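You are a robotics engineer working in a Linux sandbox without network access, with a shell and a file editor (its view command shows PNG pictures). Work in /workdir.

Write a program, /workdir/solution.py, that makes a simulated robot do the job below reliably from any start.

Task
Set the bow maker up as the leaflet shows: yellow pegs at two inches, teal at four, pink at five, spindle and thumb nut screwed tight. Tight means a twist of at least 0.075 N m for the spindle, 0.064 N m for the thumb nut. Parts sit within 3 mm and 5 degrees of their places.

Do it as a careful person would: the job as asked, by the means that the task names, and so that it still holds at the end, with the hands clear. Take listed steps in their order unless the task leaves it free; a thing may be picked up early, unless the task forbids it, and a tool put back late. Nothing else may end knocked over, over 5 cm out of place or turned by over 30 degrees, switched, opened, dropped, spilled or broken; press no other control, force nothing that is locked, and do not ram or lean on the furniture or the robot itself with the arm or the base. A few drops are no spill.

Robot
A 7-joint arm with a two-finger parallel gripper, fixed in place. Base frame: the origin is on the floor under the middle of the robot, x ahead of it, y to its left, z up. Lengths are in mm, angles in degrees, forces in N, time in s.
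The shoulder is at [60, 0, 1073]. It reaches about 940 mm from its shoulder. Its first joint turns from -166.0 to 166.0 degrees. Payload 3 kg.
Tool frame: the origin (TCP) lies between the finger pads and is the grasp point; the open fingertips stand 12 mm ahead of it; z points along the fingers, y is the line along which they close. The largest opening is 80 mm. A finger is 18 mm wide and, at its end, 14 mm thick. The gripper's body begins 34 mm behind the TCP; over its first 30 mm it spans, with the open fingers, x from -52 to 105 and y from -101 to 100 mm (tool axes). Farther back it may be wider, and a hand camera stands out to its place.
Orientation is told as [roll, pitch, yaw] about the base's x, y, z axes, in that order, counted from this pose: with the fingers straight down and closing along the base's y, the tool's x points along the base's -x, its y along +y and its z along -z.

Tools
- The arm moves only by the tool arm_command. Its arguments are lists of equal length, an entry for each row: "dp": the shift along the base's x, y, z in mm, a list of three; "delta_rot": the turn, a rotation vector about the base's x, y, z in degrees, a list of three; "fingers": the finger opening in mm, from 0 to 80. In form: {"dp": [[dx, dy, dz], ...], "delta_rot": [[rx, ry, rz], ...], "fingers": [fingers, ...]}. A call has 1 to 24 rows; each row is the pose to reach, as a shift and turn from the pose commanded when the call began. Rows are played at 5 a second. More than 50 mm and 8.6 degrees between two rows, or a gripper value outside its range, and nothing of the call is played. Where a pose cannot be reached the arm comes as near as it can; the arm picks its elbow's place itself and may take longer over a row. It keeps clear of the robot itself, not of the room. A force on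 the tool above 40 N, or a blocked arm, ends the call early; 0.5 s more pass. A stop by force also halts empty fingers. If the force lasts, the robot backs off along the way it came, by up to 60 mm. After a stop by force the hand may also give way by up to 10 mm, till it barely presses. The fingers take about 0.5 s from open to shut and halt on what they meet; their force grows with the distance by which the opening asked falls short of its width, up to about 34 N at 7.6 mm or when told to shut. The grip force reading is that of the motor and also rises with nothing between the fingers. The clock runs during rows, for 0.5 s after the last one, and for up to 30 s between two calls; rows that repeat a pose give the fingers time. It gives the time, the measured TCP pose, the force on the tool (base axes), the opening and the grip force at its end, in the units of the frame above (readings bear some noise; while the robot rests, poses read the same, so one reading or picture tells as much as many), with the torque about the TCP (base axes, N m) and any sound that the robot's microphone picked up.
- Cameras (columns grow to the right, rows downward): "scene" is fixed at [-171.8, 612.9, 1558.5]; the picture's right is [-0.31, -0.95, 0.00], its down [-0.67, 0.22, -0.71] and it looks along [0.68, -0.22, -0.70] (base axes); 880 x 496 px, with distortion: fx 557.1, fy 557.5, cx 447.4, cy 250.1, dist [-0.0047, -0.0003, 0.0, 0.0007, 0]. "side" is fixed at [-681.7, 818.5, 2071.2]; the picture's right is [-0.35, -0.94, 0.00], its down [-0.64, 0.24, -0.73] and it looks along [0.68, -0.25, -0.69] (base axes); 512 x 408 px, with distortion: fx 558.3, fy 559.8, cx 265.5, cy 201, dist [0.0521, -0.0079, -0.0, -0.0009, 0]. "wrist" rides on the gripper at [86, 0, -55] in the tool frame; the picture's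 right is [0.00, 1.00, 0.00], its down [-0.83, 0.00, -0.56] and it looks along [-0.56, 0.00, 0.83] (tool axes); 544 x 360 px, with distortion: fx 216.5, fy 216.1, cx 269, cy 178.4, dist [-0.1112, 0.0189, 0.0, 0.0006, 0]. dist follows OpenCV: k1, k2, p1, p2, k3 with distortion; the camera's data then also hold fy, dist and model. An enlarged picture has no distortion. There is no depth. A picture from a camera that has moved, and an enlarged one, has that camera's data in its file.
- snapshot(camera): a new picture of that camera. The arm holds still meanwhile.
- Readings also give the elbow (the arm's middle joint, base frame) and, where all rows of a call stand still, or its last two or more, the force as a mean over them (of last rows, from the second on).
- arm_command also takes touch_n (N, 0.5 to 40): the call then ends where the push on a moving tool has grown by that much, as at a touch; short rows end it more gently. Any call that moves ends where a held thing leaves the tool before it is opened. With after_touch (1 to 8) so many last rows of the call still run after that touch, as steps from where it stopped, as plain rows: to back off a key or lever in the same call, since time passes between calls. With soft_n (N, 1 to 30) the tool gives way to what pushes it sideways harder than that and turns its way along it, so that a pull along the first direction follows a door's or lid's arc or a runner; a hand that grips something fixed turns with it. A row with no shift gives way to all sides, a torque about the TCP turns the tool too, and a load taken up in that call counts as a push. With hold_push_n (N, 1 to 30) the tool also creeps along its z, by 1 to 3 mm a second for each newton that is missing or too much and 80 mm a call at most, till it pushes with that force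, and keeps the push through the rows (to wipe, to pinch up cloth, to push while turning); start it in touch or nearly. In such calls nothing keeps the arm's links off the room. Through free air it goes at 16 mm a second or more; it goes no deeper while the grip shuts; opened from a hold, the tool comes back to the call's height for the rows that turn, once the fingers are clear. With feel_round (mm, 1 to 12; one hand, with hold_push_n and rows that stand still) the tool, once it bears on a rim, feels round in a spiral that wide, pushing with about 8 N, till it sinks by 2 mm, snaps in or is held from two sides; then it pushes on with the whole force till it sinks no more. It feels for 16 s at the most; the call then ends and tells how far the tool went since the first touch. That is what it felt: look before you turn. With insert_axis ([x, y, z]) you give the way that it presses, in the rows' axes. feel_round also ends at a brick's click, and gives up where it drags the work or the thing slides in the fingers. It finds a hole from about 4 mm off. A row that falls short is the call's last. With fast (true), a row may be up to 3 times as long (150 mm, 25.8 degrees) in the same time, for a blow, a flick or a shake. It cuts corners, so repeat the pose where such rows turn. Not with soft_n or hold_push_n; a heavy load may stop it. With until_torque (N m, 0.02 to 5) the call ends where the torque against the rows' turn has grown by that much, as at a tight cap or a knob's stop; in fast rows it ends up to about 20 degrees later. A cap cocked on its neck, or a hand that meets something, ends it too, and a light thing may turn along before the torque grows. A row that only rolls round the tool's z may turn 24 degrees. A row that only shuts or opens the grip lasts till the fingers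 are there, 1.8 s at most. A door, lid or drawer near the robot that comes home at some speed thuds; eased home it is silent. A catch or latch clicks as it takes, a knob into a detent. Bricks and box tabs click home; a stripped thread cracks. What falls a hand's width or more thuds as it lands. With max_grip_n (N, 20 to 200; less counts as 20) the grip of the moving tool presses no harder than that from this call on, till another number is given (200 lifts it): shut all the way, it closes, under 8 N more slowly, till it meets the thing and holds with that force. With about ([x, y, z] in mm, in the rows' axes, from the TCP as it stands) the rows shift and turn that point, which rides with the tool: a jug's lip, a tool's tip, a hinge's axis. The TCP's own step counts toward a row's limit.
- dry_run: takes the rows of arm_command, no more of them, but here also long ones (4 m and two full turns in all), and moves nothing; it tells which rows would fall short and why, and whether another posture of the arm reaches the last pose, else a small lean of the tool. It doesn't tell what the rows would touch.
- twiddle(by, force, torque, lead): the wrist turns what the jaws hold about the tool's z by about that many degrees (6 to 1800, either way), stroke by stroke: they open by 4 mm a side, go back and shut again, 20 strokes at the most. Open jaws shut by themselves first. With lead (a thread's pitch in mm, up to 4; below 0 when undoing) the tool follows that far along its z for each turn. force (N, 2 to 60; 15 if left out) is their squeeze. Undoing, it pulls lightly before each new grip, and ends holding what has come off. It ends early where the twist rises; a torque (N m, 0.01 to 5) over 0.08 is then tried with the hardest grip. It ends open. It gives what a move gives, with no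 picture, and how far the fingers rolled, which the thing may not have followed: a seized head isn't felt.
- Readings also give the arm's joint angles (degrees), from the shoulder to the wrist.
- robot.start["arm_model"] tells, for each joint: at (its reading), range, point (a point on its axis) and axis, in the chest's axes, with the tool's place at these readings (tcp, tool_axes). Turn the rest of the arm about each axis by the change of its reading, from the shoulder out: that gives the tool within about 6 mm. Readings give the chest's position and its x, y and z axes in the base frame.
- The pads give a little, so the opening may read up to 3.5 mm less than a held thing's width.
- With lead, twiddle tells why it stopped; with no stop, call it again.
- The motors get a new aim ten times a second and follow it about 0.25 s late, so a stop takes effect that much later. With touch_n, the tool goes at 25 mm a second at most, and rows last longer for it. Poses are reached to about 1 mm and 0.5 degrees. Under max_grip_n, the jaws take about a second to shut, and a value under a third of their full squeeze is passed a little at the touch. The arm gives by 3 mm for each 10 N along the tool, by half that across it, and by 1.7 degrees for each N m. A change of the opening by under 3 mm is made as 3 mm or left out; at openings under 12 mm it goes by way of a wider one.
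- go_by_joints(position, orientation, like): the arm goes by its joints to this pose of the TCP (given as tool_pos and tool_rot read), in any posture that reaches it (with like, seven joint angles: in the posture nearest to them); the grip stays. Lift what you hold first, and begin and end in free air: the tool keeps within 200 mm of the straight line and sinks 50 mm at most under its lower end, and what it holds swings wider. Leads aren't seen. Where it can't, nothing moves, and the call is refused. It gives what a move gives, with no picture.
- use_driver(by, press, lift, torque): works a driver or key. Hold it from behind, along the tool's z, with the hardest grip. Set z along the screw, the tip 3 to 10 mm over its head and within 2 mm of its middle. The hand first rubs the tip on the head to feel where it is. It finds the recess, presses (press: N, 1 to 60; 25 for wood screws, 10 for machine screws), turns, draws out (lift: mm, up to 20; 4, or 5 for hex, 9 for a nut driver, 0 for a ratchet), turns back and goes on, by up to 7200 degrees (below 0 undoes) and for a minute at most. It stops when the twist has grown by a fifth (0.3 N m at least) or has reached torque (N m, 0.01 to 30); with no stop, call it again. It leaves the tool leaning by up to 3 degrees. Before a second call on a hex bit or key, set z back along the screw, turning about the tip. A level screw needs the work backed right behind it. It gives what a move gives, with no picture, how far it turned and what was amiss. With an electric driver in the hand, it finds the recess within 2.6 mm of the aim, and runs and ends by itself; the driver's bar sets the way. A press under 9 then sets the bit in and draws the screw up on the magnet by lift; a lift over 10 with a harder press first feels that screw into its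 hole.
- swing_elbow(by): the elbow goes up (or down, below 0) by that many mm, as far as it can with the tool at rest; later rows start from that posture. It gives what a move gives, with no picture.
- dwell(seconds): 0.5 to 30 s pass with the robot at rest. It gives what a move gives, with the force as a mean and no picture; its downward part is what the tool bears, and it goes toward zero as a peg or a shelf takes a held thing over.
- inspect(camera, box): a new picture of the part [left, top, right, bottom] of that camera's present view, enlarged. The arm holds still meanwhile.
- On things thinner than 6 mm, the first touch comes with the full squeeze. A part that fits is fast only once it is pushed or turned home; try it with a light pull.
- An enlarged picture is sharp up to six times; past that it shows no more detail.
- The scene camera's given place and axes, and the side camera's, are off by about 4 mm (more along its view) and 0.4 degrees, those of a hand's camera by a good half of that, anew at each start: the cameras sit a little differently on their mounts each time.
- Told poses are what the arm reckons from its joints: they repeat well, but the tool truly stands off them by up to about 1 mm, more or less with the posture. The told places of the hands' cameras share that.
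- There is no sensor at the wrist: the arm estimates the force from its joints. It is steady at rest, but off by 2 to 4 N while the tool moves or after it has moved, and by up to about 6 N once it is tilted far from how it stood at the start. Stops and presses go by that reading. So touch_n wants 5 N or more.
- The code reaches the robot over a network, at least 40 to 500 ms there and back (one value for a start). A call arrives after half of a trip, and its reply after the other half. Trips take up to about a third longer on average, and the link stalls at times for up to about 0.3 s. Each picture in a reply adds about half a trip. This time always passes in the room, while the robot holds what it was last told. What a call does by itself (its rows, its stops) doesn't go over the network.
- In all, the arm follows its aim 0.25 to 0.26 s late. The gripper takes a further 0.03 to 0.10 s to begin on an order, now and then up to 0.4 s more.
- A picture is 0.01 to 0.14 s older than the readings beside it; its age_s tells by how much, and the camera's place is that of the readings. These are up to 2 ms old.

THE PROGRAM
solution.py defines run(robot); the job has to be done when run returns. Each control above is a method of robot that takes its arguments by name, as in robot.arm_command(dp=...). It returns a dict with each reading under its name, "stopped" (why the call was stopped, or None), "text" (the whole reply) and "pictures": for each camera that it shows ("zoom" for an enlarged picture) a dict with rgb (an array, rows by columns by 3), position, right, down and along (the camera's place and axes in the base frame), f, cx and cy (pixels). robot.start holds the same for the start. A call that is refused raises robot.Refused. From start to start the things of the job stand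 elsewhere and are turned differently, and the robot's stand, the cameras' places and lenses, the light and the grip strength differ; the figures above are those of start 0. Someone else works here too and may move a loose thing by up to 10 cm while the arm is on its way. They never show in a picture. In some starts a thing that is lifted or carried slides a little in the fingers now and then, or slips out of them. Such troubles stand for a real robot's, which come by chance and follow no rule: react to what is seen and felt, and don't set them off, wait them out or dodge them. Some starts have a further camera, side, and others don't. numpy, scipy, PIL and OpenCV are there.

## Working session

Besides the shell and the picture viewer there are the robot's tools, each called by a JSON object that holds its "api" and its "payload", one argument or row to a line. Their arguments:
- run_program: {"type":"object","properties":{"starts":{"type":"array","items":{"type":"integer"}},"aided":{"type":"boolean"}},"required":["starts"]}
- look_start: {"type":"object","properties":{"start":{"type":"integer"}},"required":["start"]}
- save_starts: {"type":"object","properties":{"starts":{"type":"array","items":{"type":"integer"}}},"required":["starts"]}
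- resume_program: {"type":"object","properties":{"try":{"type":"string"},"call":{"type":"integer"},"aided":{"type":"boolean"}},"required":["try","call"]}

Start 0 reads:
clock: 0.0
tool_pos: [484.3, 101.8, 1007.9]
tool_rot: [-0.1, 0.0, 0.1]
force: [0.0, 0.0, 0.0]
ft_torque: [0.0, 0.0, 0.0]
gripper_width: 80.2
gripper_force: 0.0
joint angles: [12.9, -14.3, 0.6, 144.5, 0.1, 49.9, 13.3]
elbow: [61.0, 1.1, 1400.0]
chest position: [-0.0, -0.1, 1073.0]
chest axes: [[1.0, 0.0002, 0.0], [-0.0002, 1.0, 0.0], [0.0, 0.0, 1.0]]
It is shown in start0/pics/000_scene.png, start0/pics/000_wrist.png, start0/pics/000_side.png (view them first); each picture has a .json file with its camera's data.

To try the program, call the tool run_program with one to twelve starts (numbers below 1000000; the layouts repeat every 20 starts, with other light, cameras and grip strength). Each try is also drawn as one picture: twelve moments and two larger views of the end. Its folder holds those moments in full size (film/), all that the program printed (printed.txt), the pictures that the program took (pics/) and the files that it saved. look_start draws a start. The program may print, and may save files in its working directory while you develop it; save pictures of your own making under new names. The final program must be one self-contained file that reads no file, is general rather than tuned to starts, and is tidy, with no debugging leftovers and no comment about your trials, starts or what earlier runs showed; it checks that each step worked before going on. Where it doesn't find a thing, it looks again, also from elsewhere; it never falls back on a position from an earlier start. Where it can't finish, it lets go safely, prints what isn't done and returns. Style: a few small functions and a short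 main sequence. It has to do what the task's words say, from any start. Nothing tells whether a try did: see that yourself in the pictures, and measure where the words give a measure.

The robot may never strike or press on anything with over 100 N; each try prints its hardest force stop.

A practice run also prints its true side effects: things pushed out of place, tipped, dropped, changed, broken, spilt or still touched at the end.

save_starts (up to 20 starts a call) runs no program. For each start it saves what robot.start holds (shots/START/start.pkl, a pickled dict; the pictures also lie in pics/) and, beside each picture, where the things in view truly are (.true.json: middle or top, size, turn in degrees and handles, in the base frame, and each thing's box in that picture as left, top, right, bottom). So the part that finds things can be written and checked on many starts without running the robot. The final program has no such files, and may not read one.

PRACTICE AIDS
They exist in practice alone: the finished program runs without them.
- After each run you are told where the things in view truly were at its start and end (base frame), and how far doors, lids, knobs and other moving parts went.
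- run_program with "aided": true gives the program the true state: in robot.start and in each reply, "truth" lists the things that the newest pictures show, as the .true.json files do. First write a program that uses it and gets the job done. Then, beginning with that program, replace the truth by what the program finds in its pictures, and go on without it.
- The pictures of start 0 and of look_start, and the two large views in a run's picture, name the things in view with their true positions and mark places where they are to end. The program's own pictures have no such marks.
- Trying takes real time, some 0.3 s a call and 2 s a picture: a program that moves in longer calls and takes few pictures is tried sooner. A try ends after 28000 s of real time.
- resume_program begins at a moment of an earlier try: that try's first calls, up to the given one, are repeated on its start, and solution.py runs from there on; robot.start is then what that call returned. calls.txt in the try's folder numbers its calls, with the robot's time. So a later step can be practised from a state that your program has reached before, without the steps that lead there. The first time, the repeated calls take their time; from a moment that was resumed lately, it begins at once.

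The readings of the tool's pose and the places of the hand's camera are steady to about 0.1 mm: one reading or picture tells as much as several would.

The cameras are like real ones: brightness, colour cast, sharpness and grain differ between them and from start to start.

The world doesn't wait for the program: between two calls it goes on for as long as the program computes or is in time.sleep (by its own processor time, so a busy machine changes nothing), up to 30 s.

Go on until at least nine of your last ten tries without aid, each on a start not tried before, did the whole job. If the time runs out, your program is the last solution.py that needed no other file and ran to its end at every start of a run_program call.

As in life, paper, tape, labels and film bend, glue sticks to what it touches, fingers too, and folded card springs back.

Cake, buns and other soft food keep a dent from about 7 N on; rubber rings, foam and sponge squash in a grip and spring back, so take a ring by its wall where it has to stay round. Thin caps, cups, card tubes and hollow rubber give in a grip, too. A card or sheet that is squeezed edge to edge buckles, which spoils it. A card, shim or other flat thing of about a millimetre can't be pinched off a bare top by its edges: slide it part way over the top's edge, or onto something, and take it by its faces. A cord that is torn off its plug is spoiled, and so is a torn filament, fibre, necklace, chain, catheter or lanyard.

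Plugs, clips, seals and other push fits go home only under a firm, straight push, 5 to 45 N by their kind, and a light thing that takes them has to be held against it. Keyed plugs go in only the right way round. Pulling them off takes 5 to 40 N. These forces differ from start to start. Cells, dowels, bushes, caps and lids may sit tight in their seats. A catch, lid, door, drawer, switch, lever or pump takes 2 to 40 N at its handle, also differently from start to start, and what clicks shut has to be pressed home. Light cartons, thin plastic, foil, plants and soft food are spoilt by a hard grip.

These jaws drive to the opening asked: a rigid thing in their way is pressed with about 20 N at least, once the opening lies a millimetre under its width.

```bash
cd /workdir; ls -laR . | head -50; cat start0/pics/*.json; nproc; free -g; python3 -c "import cv2,numpy,scipy;print(cv2.__version__,numpy.__version__,scipy.__version__)"
```

```text
.:
total 16
drwxr-xr-x  4 agent agent 4096 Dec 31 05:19 .
drwxr-xr-x 22 root  root  4096 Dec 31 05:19 ..
drwxr-xr-x  2 agent agent 4096 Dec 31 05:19 pics
drwxr-xr-x  3 agent agent 4096 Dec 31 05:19 start0

./pics:
total 8
drwxr-xr-x 2 agent agent 4096 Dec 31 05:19 .
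drwxr-xr-x 4 agent agent 4096 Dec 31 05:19 ..

./start0:
total 12
drwxr-xr-x 3 agent agent 4096 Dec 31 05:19 .
drwxr-xr-x 4 agent agent 4096 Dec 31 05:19 ..
drwxr-xr-x 2 agent agent 4096 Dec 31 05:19 pics

./start0/pics:
total 1076
drwxr-xr-x 2 agent agent   4096 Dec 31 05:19 .
drwxr-xr-x 3 agent agent   4096 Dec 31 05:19 ..
-rw-r--r-- 1 agent agent    273 Jan  1  1970 000_scene.json
-rw-r--r-- 1 agent agent 504828 Jan  1  1970 000_scene.png
-rw-r--r-- 1 agent agent    275 Jan  1  1970 000_side.json
-rw-r--r-- 1 agent agent 325698 Jan  1  1970 000_side.png
-rw-r--r-- 1 agent agent    264 Jan  1  1970 000_wrist.json
-rw-r--r-- 1 agent agent 244368 Jan  1  1970 000_wrist.png
{"position": [-171.8, 612.9, 1558.5], "right": [-0.3149, -0.9491, 0.0], "down": [-0.6671, 0.2213, -0.7113], "along": [0.6751, -0.224, -0.7029], "f": 557.1, "cx": 447.4, "cy": 250.1, "fy": 557.5, "dist": [-0.0047, -0.0003, 0.0, 0.0007, 0], "model": "radial", "age_s": 0.084}{"position": [-681.7, 818.5, 2071.2], "right": [-0.3468, -0.9379, 0.0], "down": [-0.6441, 0.2382, -0.7269], "along": [0.6818, -0.2521, -0.6867], "f": 558.3, "cx": 265.5, "cy": 201.0, "fy": 559.8, "dist": [0.0521, -0.0079, -0.0, -0.0009, 0], "model": "radial", "age_s": 0.111}{"position": [398.7, 102.2, 1062.5], "right": [-0.003, 1.0, 0.001], "down": [0.827, 0.0019, 0.5622], "along": [0.5622, 0.0024, -0.827], "f": 216.5, "cx": 269.0, "cy": 178.4, "fy": 216.1, "dist": [-0.1112, 0.0189, 0.0, 0.0006, 0], "model": "radial", "age_s": 0.039}2
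               total        used        free      shared  buff/cache   available
Mem:               3           0           3           0           0           3
Swap:              0           0           0
4.12.0 2.3.5 1.16.1
```

View /workdir/start0/pics/000_scene.png

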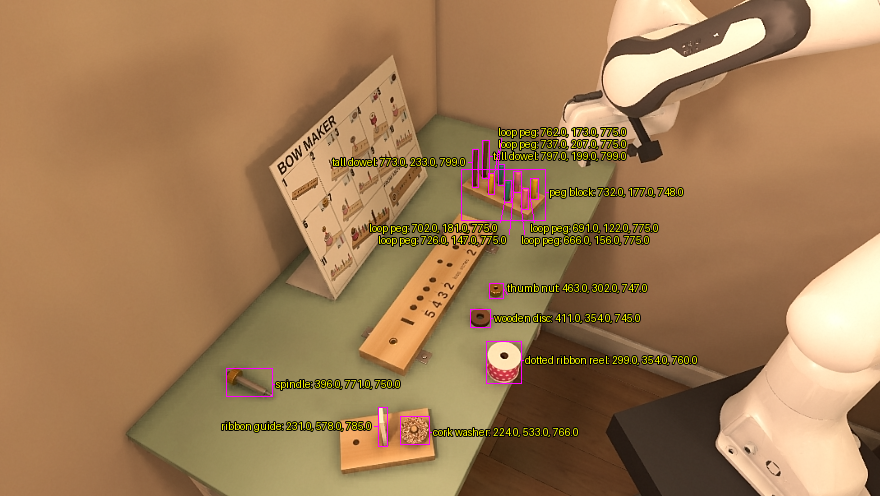

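View /workdir/start0/pics/000_wrist.png

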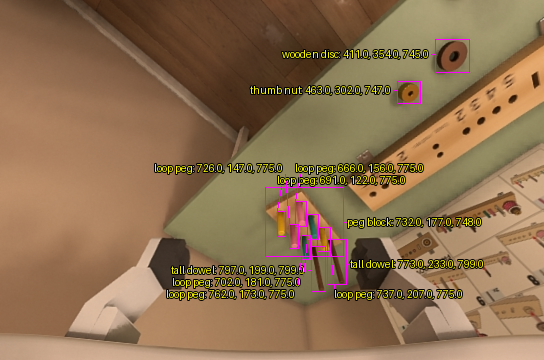

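View /workdir/start0/pics/000_side.png

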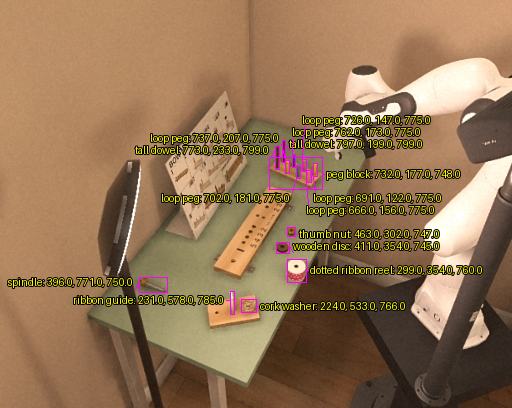

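{"api": "save_starts", "payload": {
  "starts": [0,1,2,3,4,5,6,7,8,9,10,11,12,13,14,15,16,17,18,19]
}}

```text
shots/0: start.pkl, pics/000_scene.true.json, pics/000_wrist.true.json, pics/000_side.true.json
shots/1: start.pkl, pics/000_scene.true.json, pics/000_wrist.true.json, pics/000_side.true.json
shots/2: start.pkl, pics/000_scene.true.json, pics/000_wrist.true.json, pics/000_side.true.json
shots/3: start.pkl, pics/000_scene.true.json, pics/000_wrist.true.json, pics/000_side.true.json
shots/4: start.pkl, pics/000_scene.true.json, pics/000_wrist.true.json, pics/000_side.true.json
shots/5: start.pkl, pics/000_scene.true.json, pics/000_wrist.true.json, pics/000_side.true.json
shots/6: start.pkl, pics/000_scene.true.json, pics/000_wrist.true.json, pics/000_side.true.json
shots/7: start.pkl, pics/000_scene.true.json, pics/000_wrist.true.json, pics/000_side.true.json
shots/8: start.pkl, pics/000_scene.true.json, pics/000_wrist.true.json, pics/000_side.true.json
shots/9: start.pkl, pics/000_scene.true.json, pics/000_wrist.true.json, pics/000_side.true.json
shots/10: start.pkl, pics/000_scene.true.json, pics/000_wrist.true.json, pics/000_side.true.json
shots/11: start.pkl, pics/000_scene.true.json, pics/000_wrist.true.json, pics/000_side.true.json
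shots/12: start.pkl, pics/000_scene.true.json, pics/000_wrist.true.json, pics/000_side.true.json
shots/13: start.pkl, pics/000_scene.true.json, pics/000_wrist.true.json, pics/000_side.true.json
shots/14: start.pkl, pics/000_scene.true.json, pics/000_wrist.true.json, pics/000_side.true.json
shots/15: start.pkl, pics/000_scene.true.json, pics/000_wrist.true.json, pics/000_side.true.json
shots/16: start.pkl, pics/000_scene.true.json, pics/000_wrist.true.json, pics/000_side.true.json
shots/17: start.pkl, pics/000_scene.true.json, pics/000_wrist.true.json, pics/000_side.true.json
shots/18: start.pkl, pics/000_scene.true.json, pics/000_wrist.true.json, pics/000_side.true.json
shots/19: start.pkl, pics/000_scene.true.json, pics/000_wrist.true.json, pics/000_side.true.json
```

```bash
cd /workdir; cat > solution.py <<'E'
import pickle
def run(robot):
    print({k:v for k,v in robot.start.items() if k!='pictures'})
    for box in ([260,50,440,310],[265,150,345,250],[310,110,390,210],[350,60,430,160],[290,210,370,310],[330,160,410,260],[360,120,440,220],[340,200,520,380],[330,390,450,480],[210,350,290,410],[450,270,540,390],[450,130,560,230]):
        r=robot.inspect(camera='scene',box=box)
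        print(r['text'])
    print({k:v for k,v in r.items() if k!='pictures'})
    print({k:(v if k!='rgb' else v.shape) for k,v in r['pictures']['zoom'].items()})
E
```

```text
(no output)
```

{"api": "run_program", "payload": {
  "starts": [0],
  "aided": true
}}

```text
start 0: the program ran to its end; ended at 5 s after 12 calls; force stops 0; side effects: none; picture: runs/002_start0/film.png
truly, at the start (base frame, mm): tall dowel middle [773.0, 233.0, 799.0], turned -54.0 degrees; tall dowel middle [797.0, 199.0, 799.0], turned -54.0 degrees; loop peg middle [737.0, 207.0, 775.0], turned -54.0 degrees; loop peg middle [691.0, 122.0, 775.0], turned -54.0 degrees; loop peg middle [702.0, 181.0, 775.0], turned -54.0 degrees; loop peg middle [762.0, 173.0, 775.0], turned -54.0 degrees; loop peg middle [666.0, 156.0, 775.0], turned -54.0 degrees; loop peg middle [726.0, 147.0, 775.0], turned -54.0 degrees; ribbon guide middle [231.0, 578.0, 785.0], turned 81.0 degrees; cork washer middle [224.0, 533.0, 766.0], turned -9.0 degrees; dotted ribbon reel middle [299.0, 354.0, 760.0], turned -161.0 degrees; wooden disc middle [411.0, 354.0, 745.0], turned -150.0 degrees; spindle middle [396.0, 771.0, 750.0], turned 173.0 degrees; thumb nut middle [463.0, 302.0, 747.0], turned -130.0 degrees; peg block middle [732.0, 177.0, 748.0], turned -54.0 degrees
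truly, at the end (base frame, mm): tall dowel middle [773.0, 233.0, 799.0], turned -54.0 degrees; tall dowel middle [797.0, 199.0, 799.0], turned -54.0 degrees; loop peg middle [737.0, 207.0, 775.0], turned -54.0 degrees; loop peg middle [691.0, 122.0, 775.0], turned -54.0 degrees; loop peg middle [702.0, 181.0, 775.0], turned -54.0 degrees; loop peg middle [762.0, 173.0, 775.0], turned -54.0 degrees; loop peg middle [666.0, 156.0, 775.0], turned -54.0 degrees; loop peg middle [726.0, 147.0, 775.0], turned -54.0 degrees; ribbon guide middle [231.0, 578.0, 785.0], turned 81.0 degrees; cork washer middle [224.0, 533.0, 766.0], turned -9.0 degrees; dotted ribbon reel middle [299.0, 354.0, 760.0], turned -161.0 degrees; wooden disc middle [411.0, 354.0, 745.0], turned -150.0 degrees; spindle middle [396.0, 771.0, 750.0], turned 173.0 degrees; thumb nut middle [463.0, 302.0, 747.0], turned -130.0 degrees; peg block middle [732.0, 177.0, 748.0], turned -54.0 degrees
s own
{'stopped': None, 'text': '4.98 times; it has an f, cx and cy of its own', '4.98 times; it has an f, cx and cy of its own': '', 'truth': [{'name': 'tall dowel', 'centre': [773.0, 233.0, 799.0], 'size': [10.0, 10.0, 110.0], 'yaw': -54.0, 'tilt': 0, 'foot_top_z': [744.0, 854.0]}, {'name': 'tall dowel', 'centre': [797.0, 199.0, 799.0], 'size': [10.0, 10.0, 110.0], 'yaw': -54.0, 'tilt': 0, 'foot_top_z': [744.0, 854.0]}, {'name': 'loop peg', 'centre': [737.0, 207.0, 775.0], 'size': [12.0, 12.0, 62.0], 'yaw': -54.0, 'tilt': 0, 'foot_top_z': [744.0, 806.0]}, {'name': 'loop peg', 'centre': [691.0, 122.0, 775.0], 'size': [12.0, 12.0, 62.0], 'yaw': -54.0, 'tilt': 0, 'foot_top_z': [744.0, 806.0]}, {'name': 'loop peg', 'centre': [702.0, 181.0, 775.0], 'size': [12.0, 12.0, 62.0], 'yaw': -54.0, 'tilt': 0, 'foot_top_z': [744.0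, 806.0]}, {'name': 'loop peg', 'centre': [762.0, 173.0, 775.0], 'size': [12.0, 12.0, 62.0], 'yaw': -54.0, 'tilt': 0, 'foot_top_z': [744.0, 806.0]}, {'name': 'loop peg', 'centre': [666.0, 156.0, 775.0], 'size': [12.0, 12.0, 62.0], 'yaw': -54.0, 'tilt': 0, 'foot_top_z': [744.0, 806.0]}, {'name': 'loop peg', 'centre': [726.0, 147.0, 775.0], 'size': [12.0, 12.0, 62.0], 'yaw': -54.0, 'tilt': 0, 'foot_top_z': [744.0, 806.0]}, {'name': 'ribbon guide', 'centre': [231.0, 578.0, 785.0], 'size': [6.0, 24.0, 82.0], 'yaw': 81.0, 'tilt': 0, 'foot_top_z': [744.0, 826.0]}, {'name': 'cork washer', 'centre': [224.0, 533.0, 766.0], 'size': [44.0, 44.0, 4.0], 'yaw': -9.0, 'tilt': 0, 'foot_top_z': [764.0, 768.0]}, {'name': 'dotted ribbon reel', 'centre': [299.0, 354.0, 760.0], 'size': [55.0, 55.0, 40.0], 'yaw': -161.0, 'tilt': 0, 'foot_top_z': [740.0, 780.0]}, {'name': 'wooden disc', 'centre': [411.0, 354.0, 745.0], 'size': [38.0, 38.0, 10.0], 'yaw': -150.0, 'tilt': 0, 'foot_top_z': [740.0, 750.0]}, {'name': 'spindle', 'centre': [396.0, 771.0, 750.0], 'size': [28.0, 28.0, 89.0], 'yaw': 173.0, 'tilt': 98, 'foot_top_z': [728.0, 773.0]}, {'name': 'thumb nut', 'centre': [463.0, 302.0, 747.0], 'size': [26.0, 26.0, 14.0], 'yaw': -130.0, 'tilt': 0, 'foot_top_z': [740.0, 754.0]}, {'name': 'peg block', 'centre': [732.0, 177.0, 748.0], 'size': [80.0, 176.0, 16.0], 'yaw': -54.0, 'tilt': 0, 'foot_top_z': [740.0, 756.0]}]}
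{'position': array([-171.8,  612.9, 1558.5]), 'right': array([-0.3149, -0.9491,  0.    ]), 'down': array([-0.6671,  0.2213, -0.7113]), 'along': array([ 0.6751, -0.224 , -0.7029]), 'f': 2772.8, 'cx': 153.3, 'cy': 597.2, 'age_s': 0.091, 'rgb': (497, 880, 3)}
```

```bash
cd /workdir; ls -R runs/002_start0; head -c 3500 runs/002_start0/printed.txt; echo; cat runs/002_start0/calls.txt; cat shots/0/pics/000_scene.true.json
```

```text
runs/002_start0:
calls.txt
film
film.png
pics
printed.txt
solution.py

runs/002_start0/film:
00_0s.png
01_0s.png
02_0s.png
03_0s.png
04_0s.png
05_0s.png
06_5s.png
07_5s.png
08_5s.png
09_5s.png
10_5s.png
11_5s.png

runs/002_start0/pics:
000_scene.json
000_scene.png
000_side.json
000_side.png
000_wrist.json
000_wrist.png
001_zoom.json
001_zoom.png
002_zoom.json
002_zoom.png
003_zoom.json
003_zoom.png
004_zoom.json
004_zoom.png
005_zoom.json
005_zoom.png
006_zoom.json
006_zoom.png
007_zoom.json
007_zoom.png
008_zoom.json
008_zoom.png
009_zoom.json
009_zoom.png
010_zoom.json
010_zoom.png
011_zoom.json
011_zoom.png
012_zoom.json
012_zoom.png
{'stopped': None, 'text': 'clock: 0.0\ntool_pos: [484.3, 101.8, 1007.9]\ntool_rot: [-0.1, 0.0, 0.1]\nforce: [0.0, 0.0, 0.0]\nft_torque: [0.0, 0.0, 0.0]\ngripper_width: 80.2\ngripper_force: 0.0\njoint angles: [12.9, -14.3, 0.6, 144.5, 0.1, 49.9, 13.3]\nelbow: [61.0, 1.1, 1400.0]\nchest position: [-0.0, -0.1, 1073.0]\nchest axes: [[1.0, 0.0002, 0.0], [-0.0002, 1.0, 0.0], [0.0, 0.0, 1.0]]', 'clock': 0.0, 'tool_pos': [484.3, 101.8, 1007.9], 'tool_rot': [-0.1, 0.0, 0.1], 'force': [0.0, 0.0, 0.0], 'ft_torque': [0.0, 0.0, 0.0], 'gripper_width': 80.2, 'gripper_force': 0.0, 'joint angles': [12.9, -14.3, 0.6, 144.5, 0.1, 49.9, 13.3], 'elbow': [61.0, 1.1, 1400.0], 'chest position': [-0.0, -0.1, 1073.0], 'chest axes': [[1.0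, 0.0002, 0.0], [-0.0002, 1.0, 0.0], [0.0, 0.0, 1.0]], 'truth': [{'name': 'tall dowel', 'centre': [773.0, 233.0, 799.0], 'size': [10.0, 10.0, 110.0], 'yaw': -54.0, 'tilt': 0, 'foot_top_z': [744.0, 854.0]}, {'name': 'tall dowel', 'centre': [797.0, 199.0, 799.0], 'size': [10.0, 10.0, 110.0], 'yaw': -54.0, 'tilt': 0, 'foot_top_z': [744.0, 854.0]}, {'name': 'loop peg', 'centre': [737.0, 207.0, 775.0], 'size': [12.0, 12.0, 62.0], 'yaw': -54.0, 'tilt': 0, 'foot_top_z': [744.0, 806.0]}, {'name': 'loop peg', 'centre': [691.0, 122.0, 775.0], 'size': [12.0, 12.0, 62.0], 'yaw': -54.0, 'tilt': 0, 'foot_top_z': [744.0, 806.0]}, {'name': 'loop peg', 'centre': [702.0, 181.0, 775.0], 'size': [12.0, 12.0, 62.0], 'yaw': -54.0, 'tilt': 0, 'foot_top_z': [744.0, 806.0]}, {'name': 'loop peg', 'centre': [762.0, 173.0, 775.0], 'size': [12.0, 12.0, 62.0], 'yaw': -54.0, 'tilt': 0, 'foot_top_z': [744.0, 806.0]}, {'name': 'loop peg', 'centre': [666.0, 156.0, 775.0], 'size': [12.0, 12.0, 62.0], 'yaw': -54.0, 'tilt': 0, 'foot_top_z': [744.0, 806.0]}, {'name': 'loop peg', 'centre': [726.0, 147.0, 775.0], 'size': [12.0, 12.0, 62.0], 'yaw': -54.0, 'tilt': 0, 'foot_top_z': [744.0, 806.0]}, {'name': 'ribbon guide', 'centre': [231.0, 578.0, 785.0], 'size': [6.0, 24.0, 82.0], 'yaw': 81.0, 'tilt': 0, 'foot_top_z': [744.0, 826.0]}, {'name': 'cork washer', 'centre': [224.0, 533.0, 766.0], 'size': [44.0, 44.0, 4.0], 'yaw': -9.0, 'tilt': 0, 'foot_top_z': [764.0, 768.0]}, {'name': 'dotted ribbon reel', 'centre': [299.0, 354.0, 760.0], 'size': [55.0, 55.0, 40.0], 'yaw': -161.0, 'tilt': 0, 'foot_top_z': [740.0, 780.0]}, {'name': 'wooden disc', 'centre': [411.0, 354.0, 745.0], 'size': [38.0, 38.0, 10.0], 'yaw': -150.0, 'tilt': 0, 'foot_top_z': [740.0, 750.0]}, {'name': 'spindle', 'centre': [396.0, 771.0, 750.0], 'size':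 [28.0, 28.0, 89.0], 'yaw': 173.0, 'tilt': 98, 'foot_top_z': [728.0, 773.0]}, {'name': 'thumb nut', 'centre': [463.0, 302.0, 747.0], 'size': [26.0, 26.0, 14.0], 'yaw': -130.0, 'tilt': 0, 'foot_top_z': [740.0, 754.0]}, {'name': 'peg block', 'centre': [732.0, 177.0, 748.0], 'size': [80.0, 176.0, 16.0], 'yaw': -54.0, 'tilt': 0, 'foot_top_z': [740.0, 756.0]}], 'arm_model': {'at': [12.86, -14.33, 0.62, 144.5, 0.12, 49.85, 13.27], 'range': [[-164.0, 164.0], [-99.0, 99.0], [-164.0, 164.0], [6.0, 174.0], [-164.0, 164.0], [-33.0, 179.0], [-209.0, 119.0]], 'point': [[60.0, 0.0, 0.0], [60.0, 0.0, 0.0], [-16.3, -17.4, 306.2], [61.5, 1.3, 326.6], [398.7, 81.5, 141.9], [398.7, 81.5, 141.9], [484.3, 101.8, 34.9]], 'axis': [[0.0, 0.0, 1.0], [-0.2226, 0.9749, 0.0], [-0.2413, -0.0551, 0.9689], [-0.2329, 0.9725, -0.0027], [0.7435, 0.1763, -0.6451], [-0.2315, 0.9728, -0.0011], [-0.0001, -0.0011, -1.0]], 'slides': [False, False, False, False, False, False, False], 'tcp': [484.3, 1
1 0.2 s inspect
2 0.5 s inspect
3 0.9 s inspect
4 1.3 s inspect
5 1.7 s inspect
6 2.0 s inspect
7 2.4 s inspect
8 2.8 s inspect
9 3.2 s inspect
10 3.6 s inspect
11 3.9 s inspect
12 4.3 s inspect
{"time_s": 0.0, "things": [{"name": "tall dowel", "centre": [773.0, 233.0, 799.0], "size": [10.0, 10.0, 110.0], "yaw": -54.0, "tilt": 0, "foot_top_z": [744.0, 854.0], "box": [472, 149, 478, 187]}, {"name": "tall dowel", "centre": [797.0, 199.0, 799.0], "size": [10.0, 10.0, 110.0], "yaw": -54.0, "tilt": 0, "foot_top_z": [744.0, 854.0], "box": [482, 140, 489, 178]}, {"name": "loop peg", "centre": [737.0, 207.0, 775.0], "size": [12.0, 12.0, 62.0], "yaw": -54.0, "tilt": 0, "foot_top_z": [744.0, 806.0], "box": [488, 173, 494, 194]}, {"name": "loop peg", "centre": [691.0, 122.0, 775.0], "size": [12.0, 12.0, 62.0], "yaw": -54.0, "tilt":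 0, "foot_top_z": [744.0, 806.0], "box": [530, 178, 538, 199]}, {"name": "loop peg", "centre": [702.0, 181.0, 775.0], "size": [12.0, 12.0, 62.0], "yaw": -54.0, "tilt": 0, "foot_top_z": [744.0, 806.0], "box": [504, 180, 511, 202]}, {"name": "loop peg", "centre": [762.0, 173.0, 775.0], "size": [12.0, 12.0, 62.0], "yaw": -54.0, "tilt": 0, "foot_top_z": [744.0, 806.0], "box": [498, 164, 504, 185]}, {"name": "loop peg", "centre": [666.0, 156.0, 775.0], "size": [12.0, 12.0, 62.0], "yaw": -54.0, "tilt": 0, "foot_top_z": [744.0, 806.0], "box": [521, 188, 528, 209]}, {"name": "loop peg", "centre": [726.0, 147.0, 775.0], "size": [12.0, 12.0, 62.0], "yaw": -54.0, "tilt": 0, "foot_top_z": [744.0, 806.0], "box": [513, 171, 521, 192]}, {"name": "ribbon guide", "centre": [231.0, 578.0, 785.0], "size": [6.0, 24.0, 82.0], "yaw": 81.0, "tilt": 0, "foot_top_z": [744.0, 826.0], "box": [378, 407, 387, 446]}, {"name": "cork washer", "centre": [224.0, 533.0, 766.0], "size": [44.0, 44.0, 4.0], "yaw": -9.0, "tilt": 0, "foot_top_z": [764.0, 768.0], "box": [400, 416, 429, 444]}, {"name": "dotted ribbon reel", "centre": [299.0, 354.0, 760.0], "size": [55.0, 55.0, 40.0], "yaw": -161.0, "tilt": 0, "foot_top_z": [740.0, 780.0], "box": [486, 341, 521, 383]}, {"name": "wooden disc", "centre": [411.0, 354.0, 745.0], "size": [38.0, 38.0, 10.0], "yaw": -150.0, "tilt": 0, "foot_top_z": [740.0, 750.0], "box": [470, 309, 490, 327]}, {"name": "spindle", "centre": [396.0, 771.0, 750.0], "size": [28.0, 28.0, 89.0], "yaw": 173.0, "tilt": 98, "foot_top_z": [728.0, 773.0], "box": [226, 368, 272, 396]}, {"name": "thumb nut", "centre": [463.0, 302.0, 747.0], "size": [26.0, 26.0, 14.0], "yaw": -130.0, "tilt": 0, "foot_top_z": [740.0, 754.0], "box": [489, 283, 503, 298]}, {"name": "peg block", "centre": [732.0, 177.0,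 748.0], "size": [80.0, 176.0, 16.0], "yaw": -54.0, "tilt": 0, "foot_top_z": [740.0, 756.0], "box": [461, 169, 545, 220]}]}
```

View /workdir/runs/002_start0/film.png

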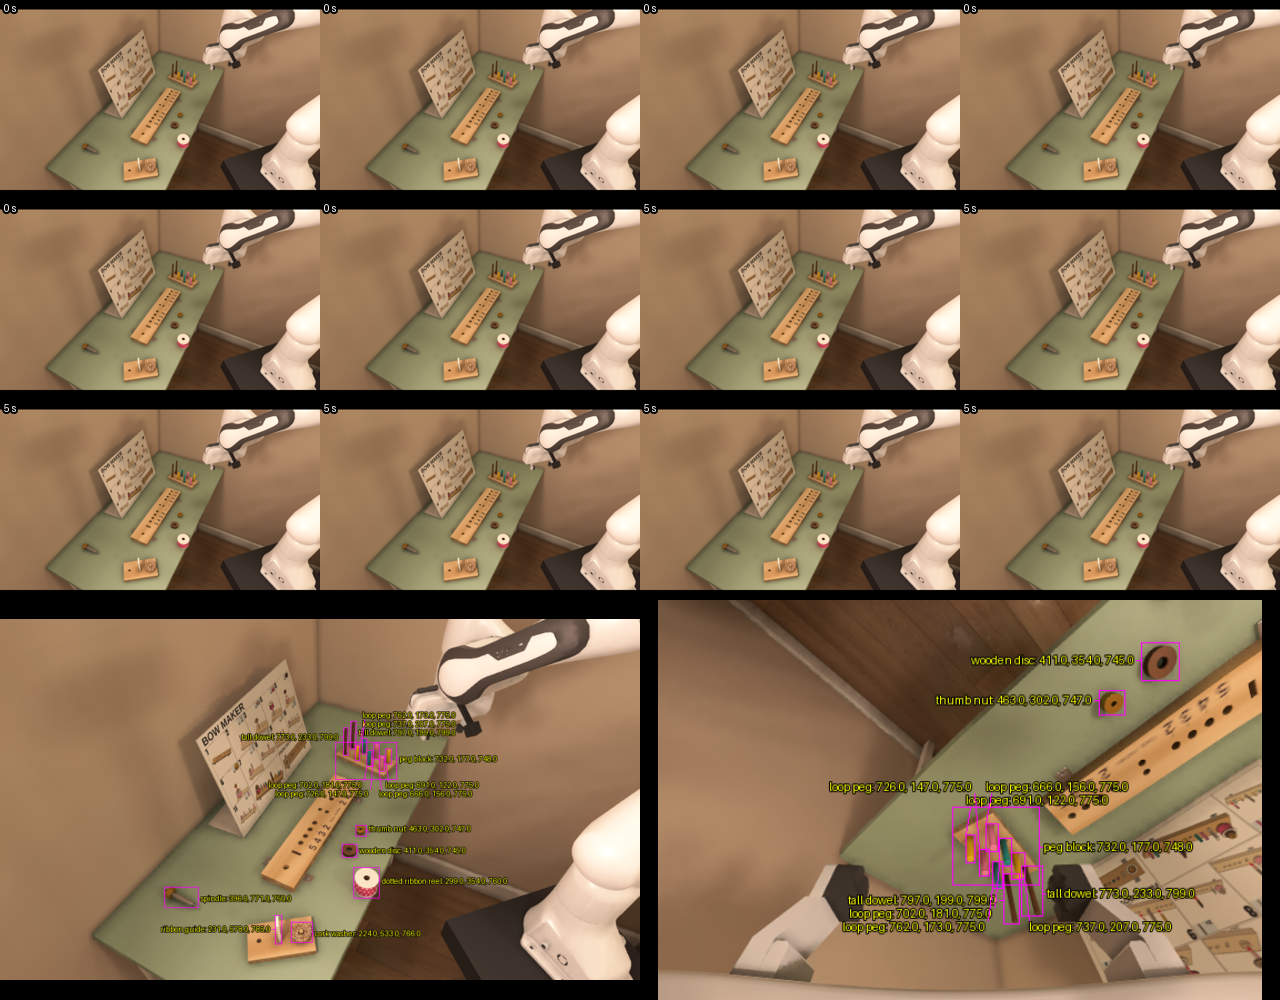

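View /workdir/runs/002_start0/pics/001_zoom.png

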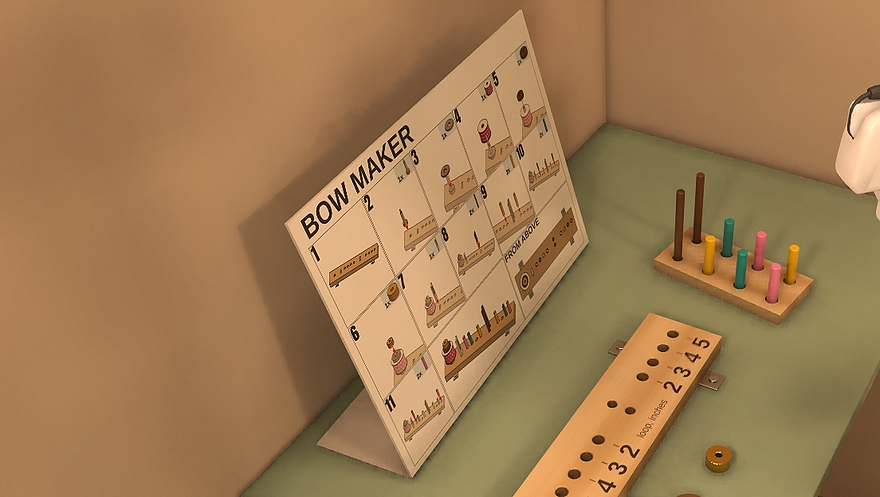

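```bash
cd /workdir; mkdir -p tools v; cat > tools/mont.py <<'E'
import sys,cv2,numpy as np
def mont(files,out,cols=2,w=880):
    ims=[cv2.imread(f) if isinstance(f,str) else f for f in files]
    ims=[cv2.resize(i,(w,int(i.shape[0]*w/i.shape[1])),interpolation=cv2.INTER_AREA if i.shape[1]>w else cv2.INTER_CUBIC) for i in ims]
    h=max(i.shape[0] for i in ims)
    rows=(len(ims)+cols-1)//cols
    M=np.zeros((rows*h,cols*w,3),np.uint8)
    for k,i in enumerate(ims):
        M[(k//cols)*h:(k//cols)*h+i.shape[0],(k%cols)*w:(k%cols+1)*w]=i
    cv2.imwrite(out,M)
if __name__=='__main__':
    mont(sys.argv[4:],sys.argv[1],int(sys.argv[2]),int(sys.argv[3]))
E
P=runs/002_start0/pics; python3 tools/mont.py v/a.png 2 800 $P/00[2-7]_zoom.png;  python3 tools/mont.py v/b.png 2 800 $P/00[89]_zoom.png $P/01[012]_zoom.png; python3 -c "
import pickle
d=pickle.load(open('shots/0/start.pkl','rb'));print(d['arm_model'])"
```

```text
{'at': [12.86, -14.33, 0.62, 144.5, 0.12, 49.85, 13.27], 'range': [[-164.0, 164.0], [-99.0, 99.0], [-164.0, 164.0], [6.0, 174.0], [-164.0, 164.0], [-33.0, 179.0], [-209.0, 119.0]], 'point': [[60.0, 0.0, 0.0], [60.0, 0.0, 0.0], [-16.3, -17.4, 306.2], [61.5, 1.3, 326.6], [398.7, 81.5, 141.9], [398.7, 81.5, 141.9], [484.3, 101.8, 34.9]], 'axis': [[0.0, 0.0, 1.0], [-0.2226, 0.9749, 0.0], [-0.2413, -0.0551, 0.9689], [-0.2329, 0.9725, -0.0027], [0.7435, 0.1763, -0.6451], [-0.2315, 0.9728, -0.0011], [-0.0001, -0.0011, -1.0]], 'slides': [False, False, False, False, False, False, False], 'tcp': [484.3, 101.6, -65.1], 'tool_axes': [[-1.0, -0.0021, 0.0001], [-0.0021, 1.0, -0.0011], [-0.0001, -0.0011, -1.0]]}
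```

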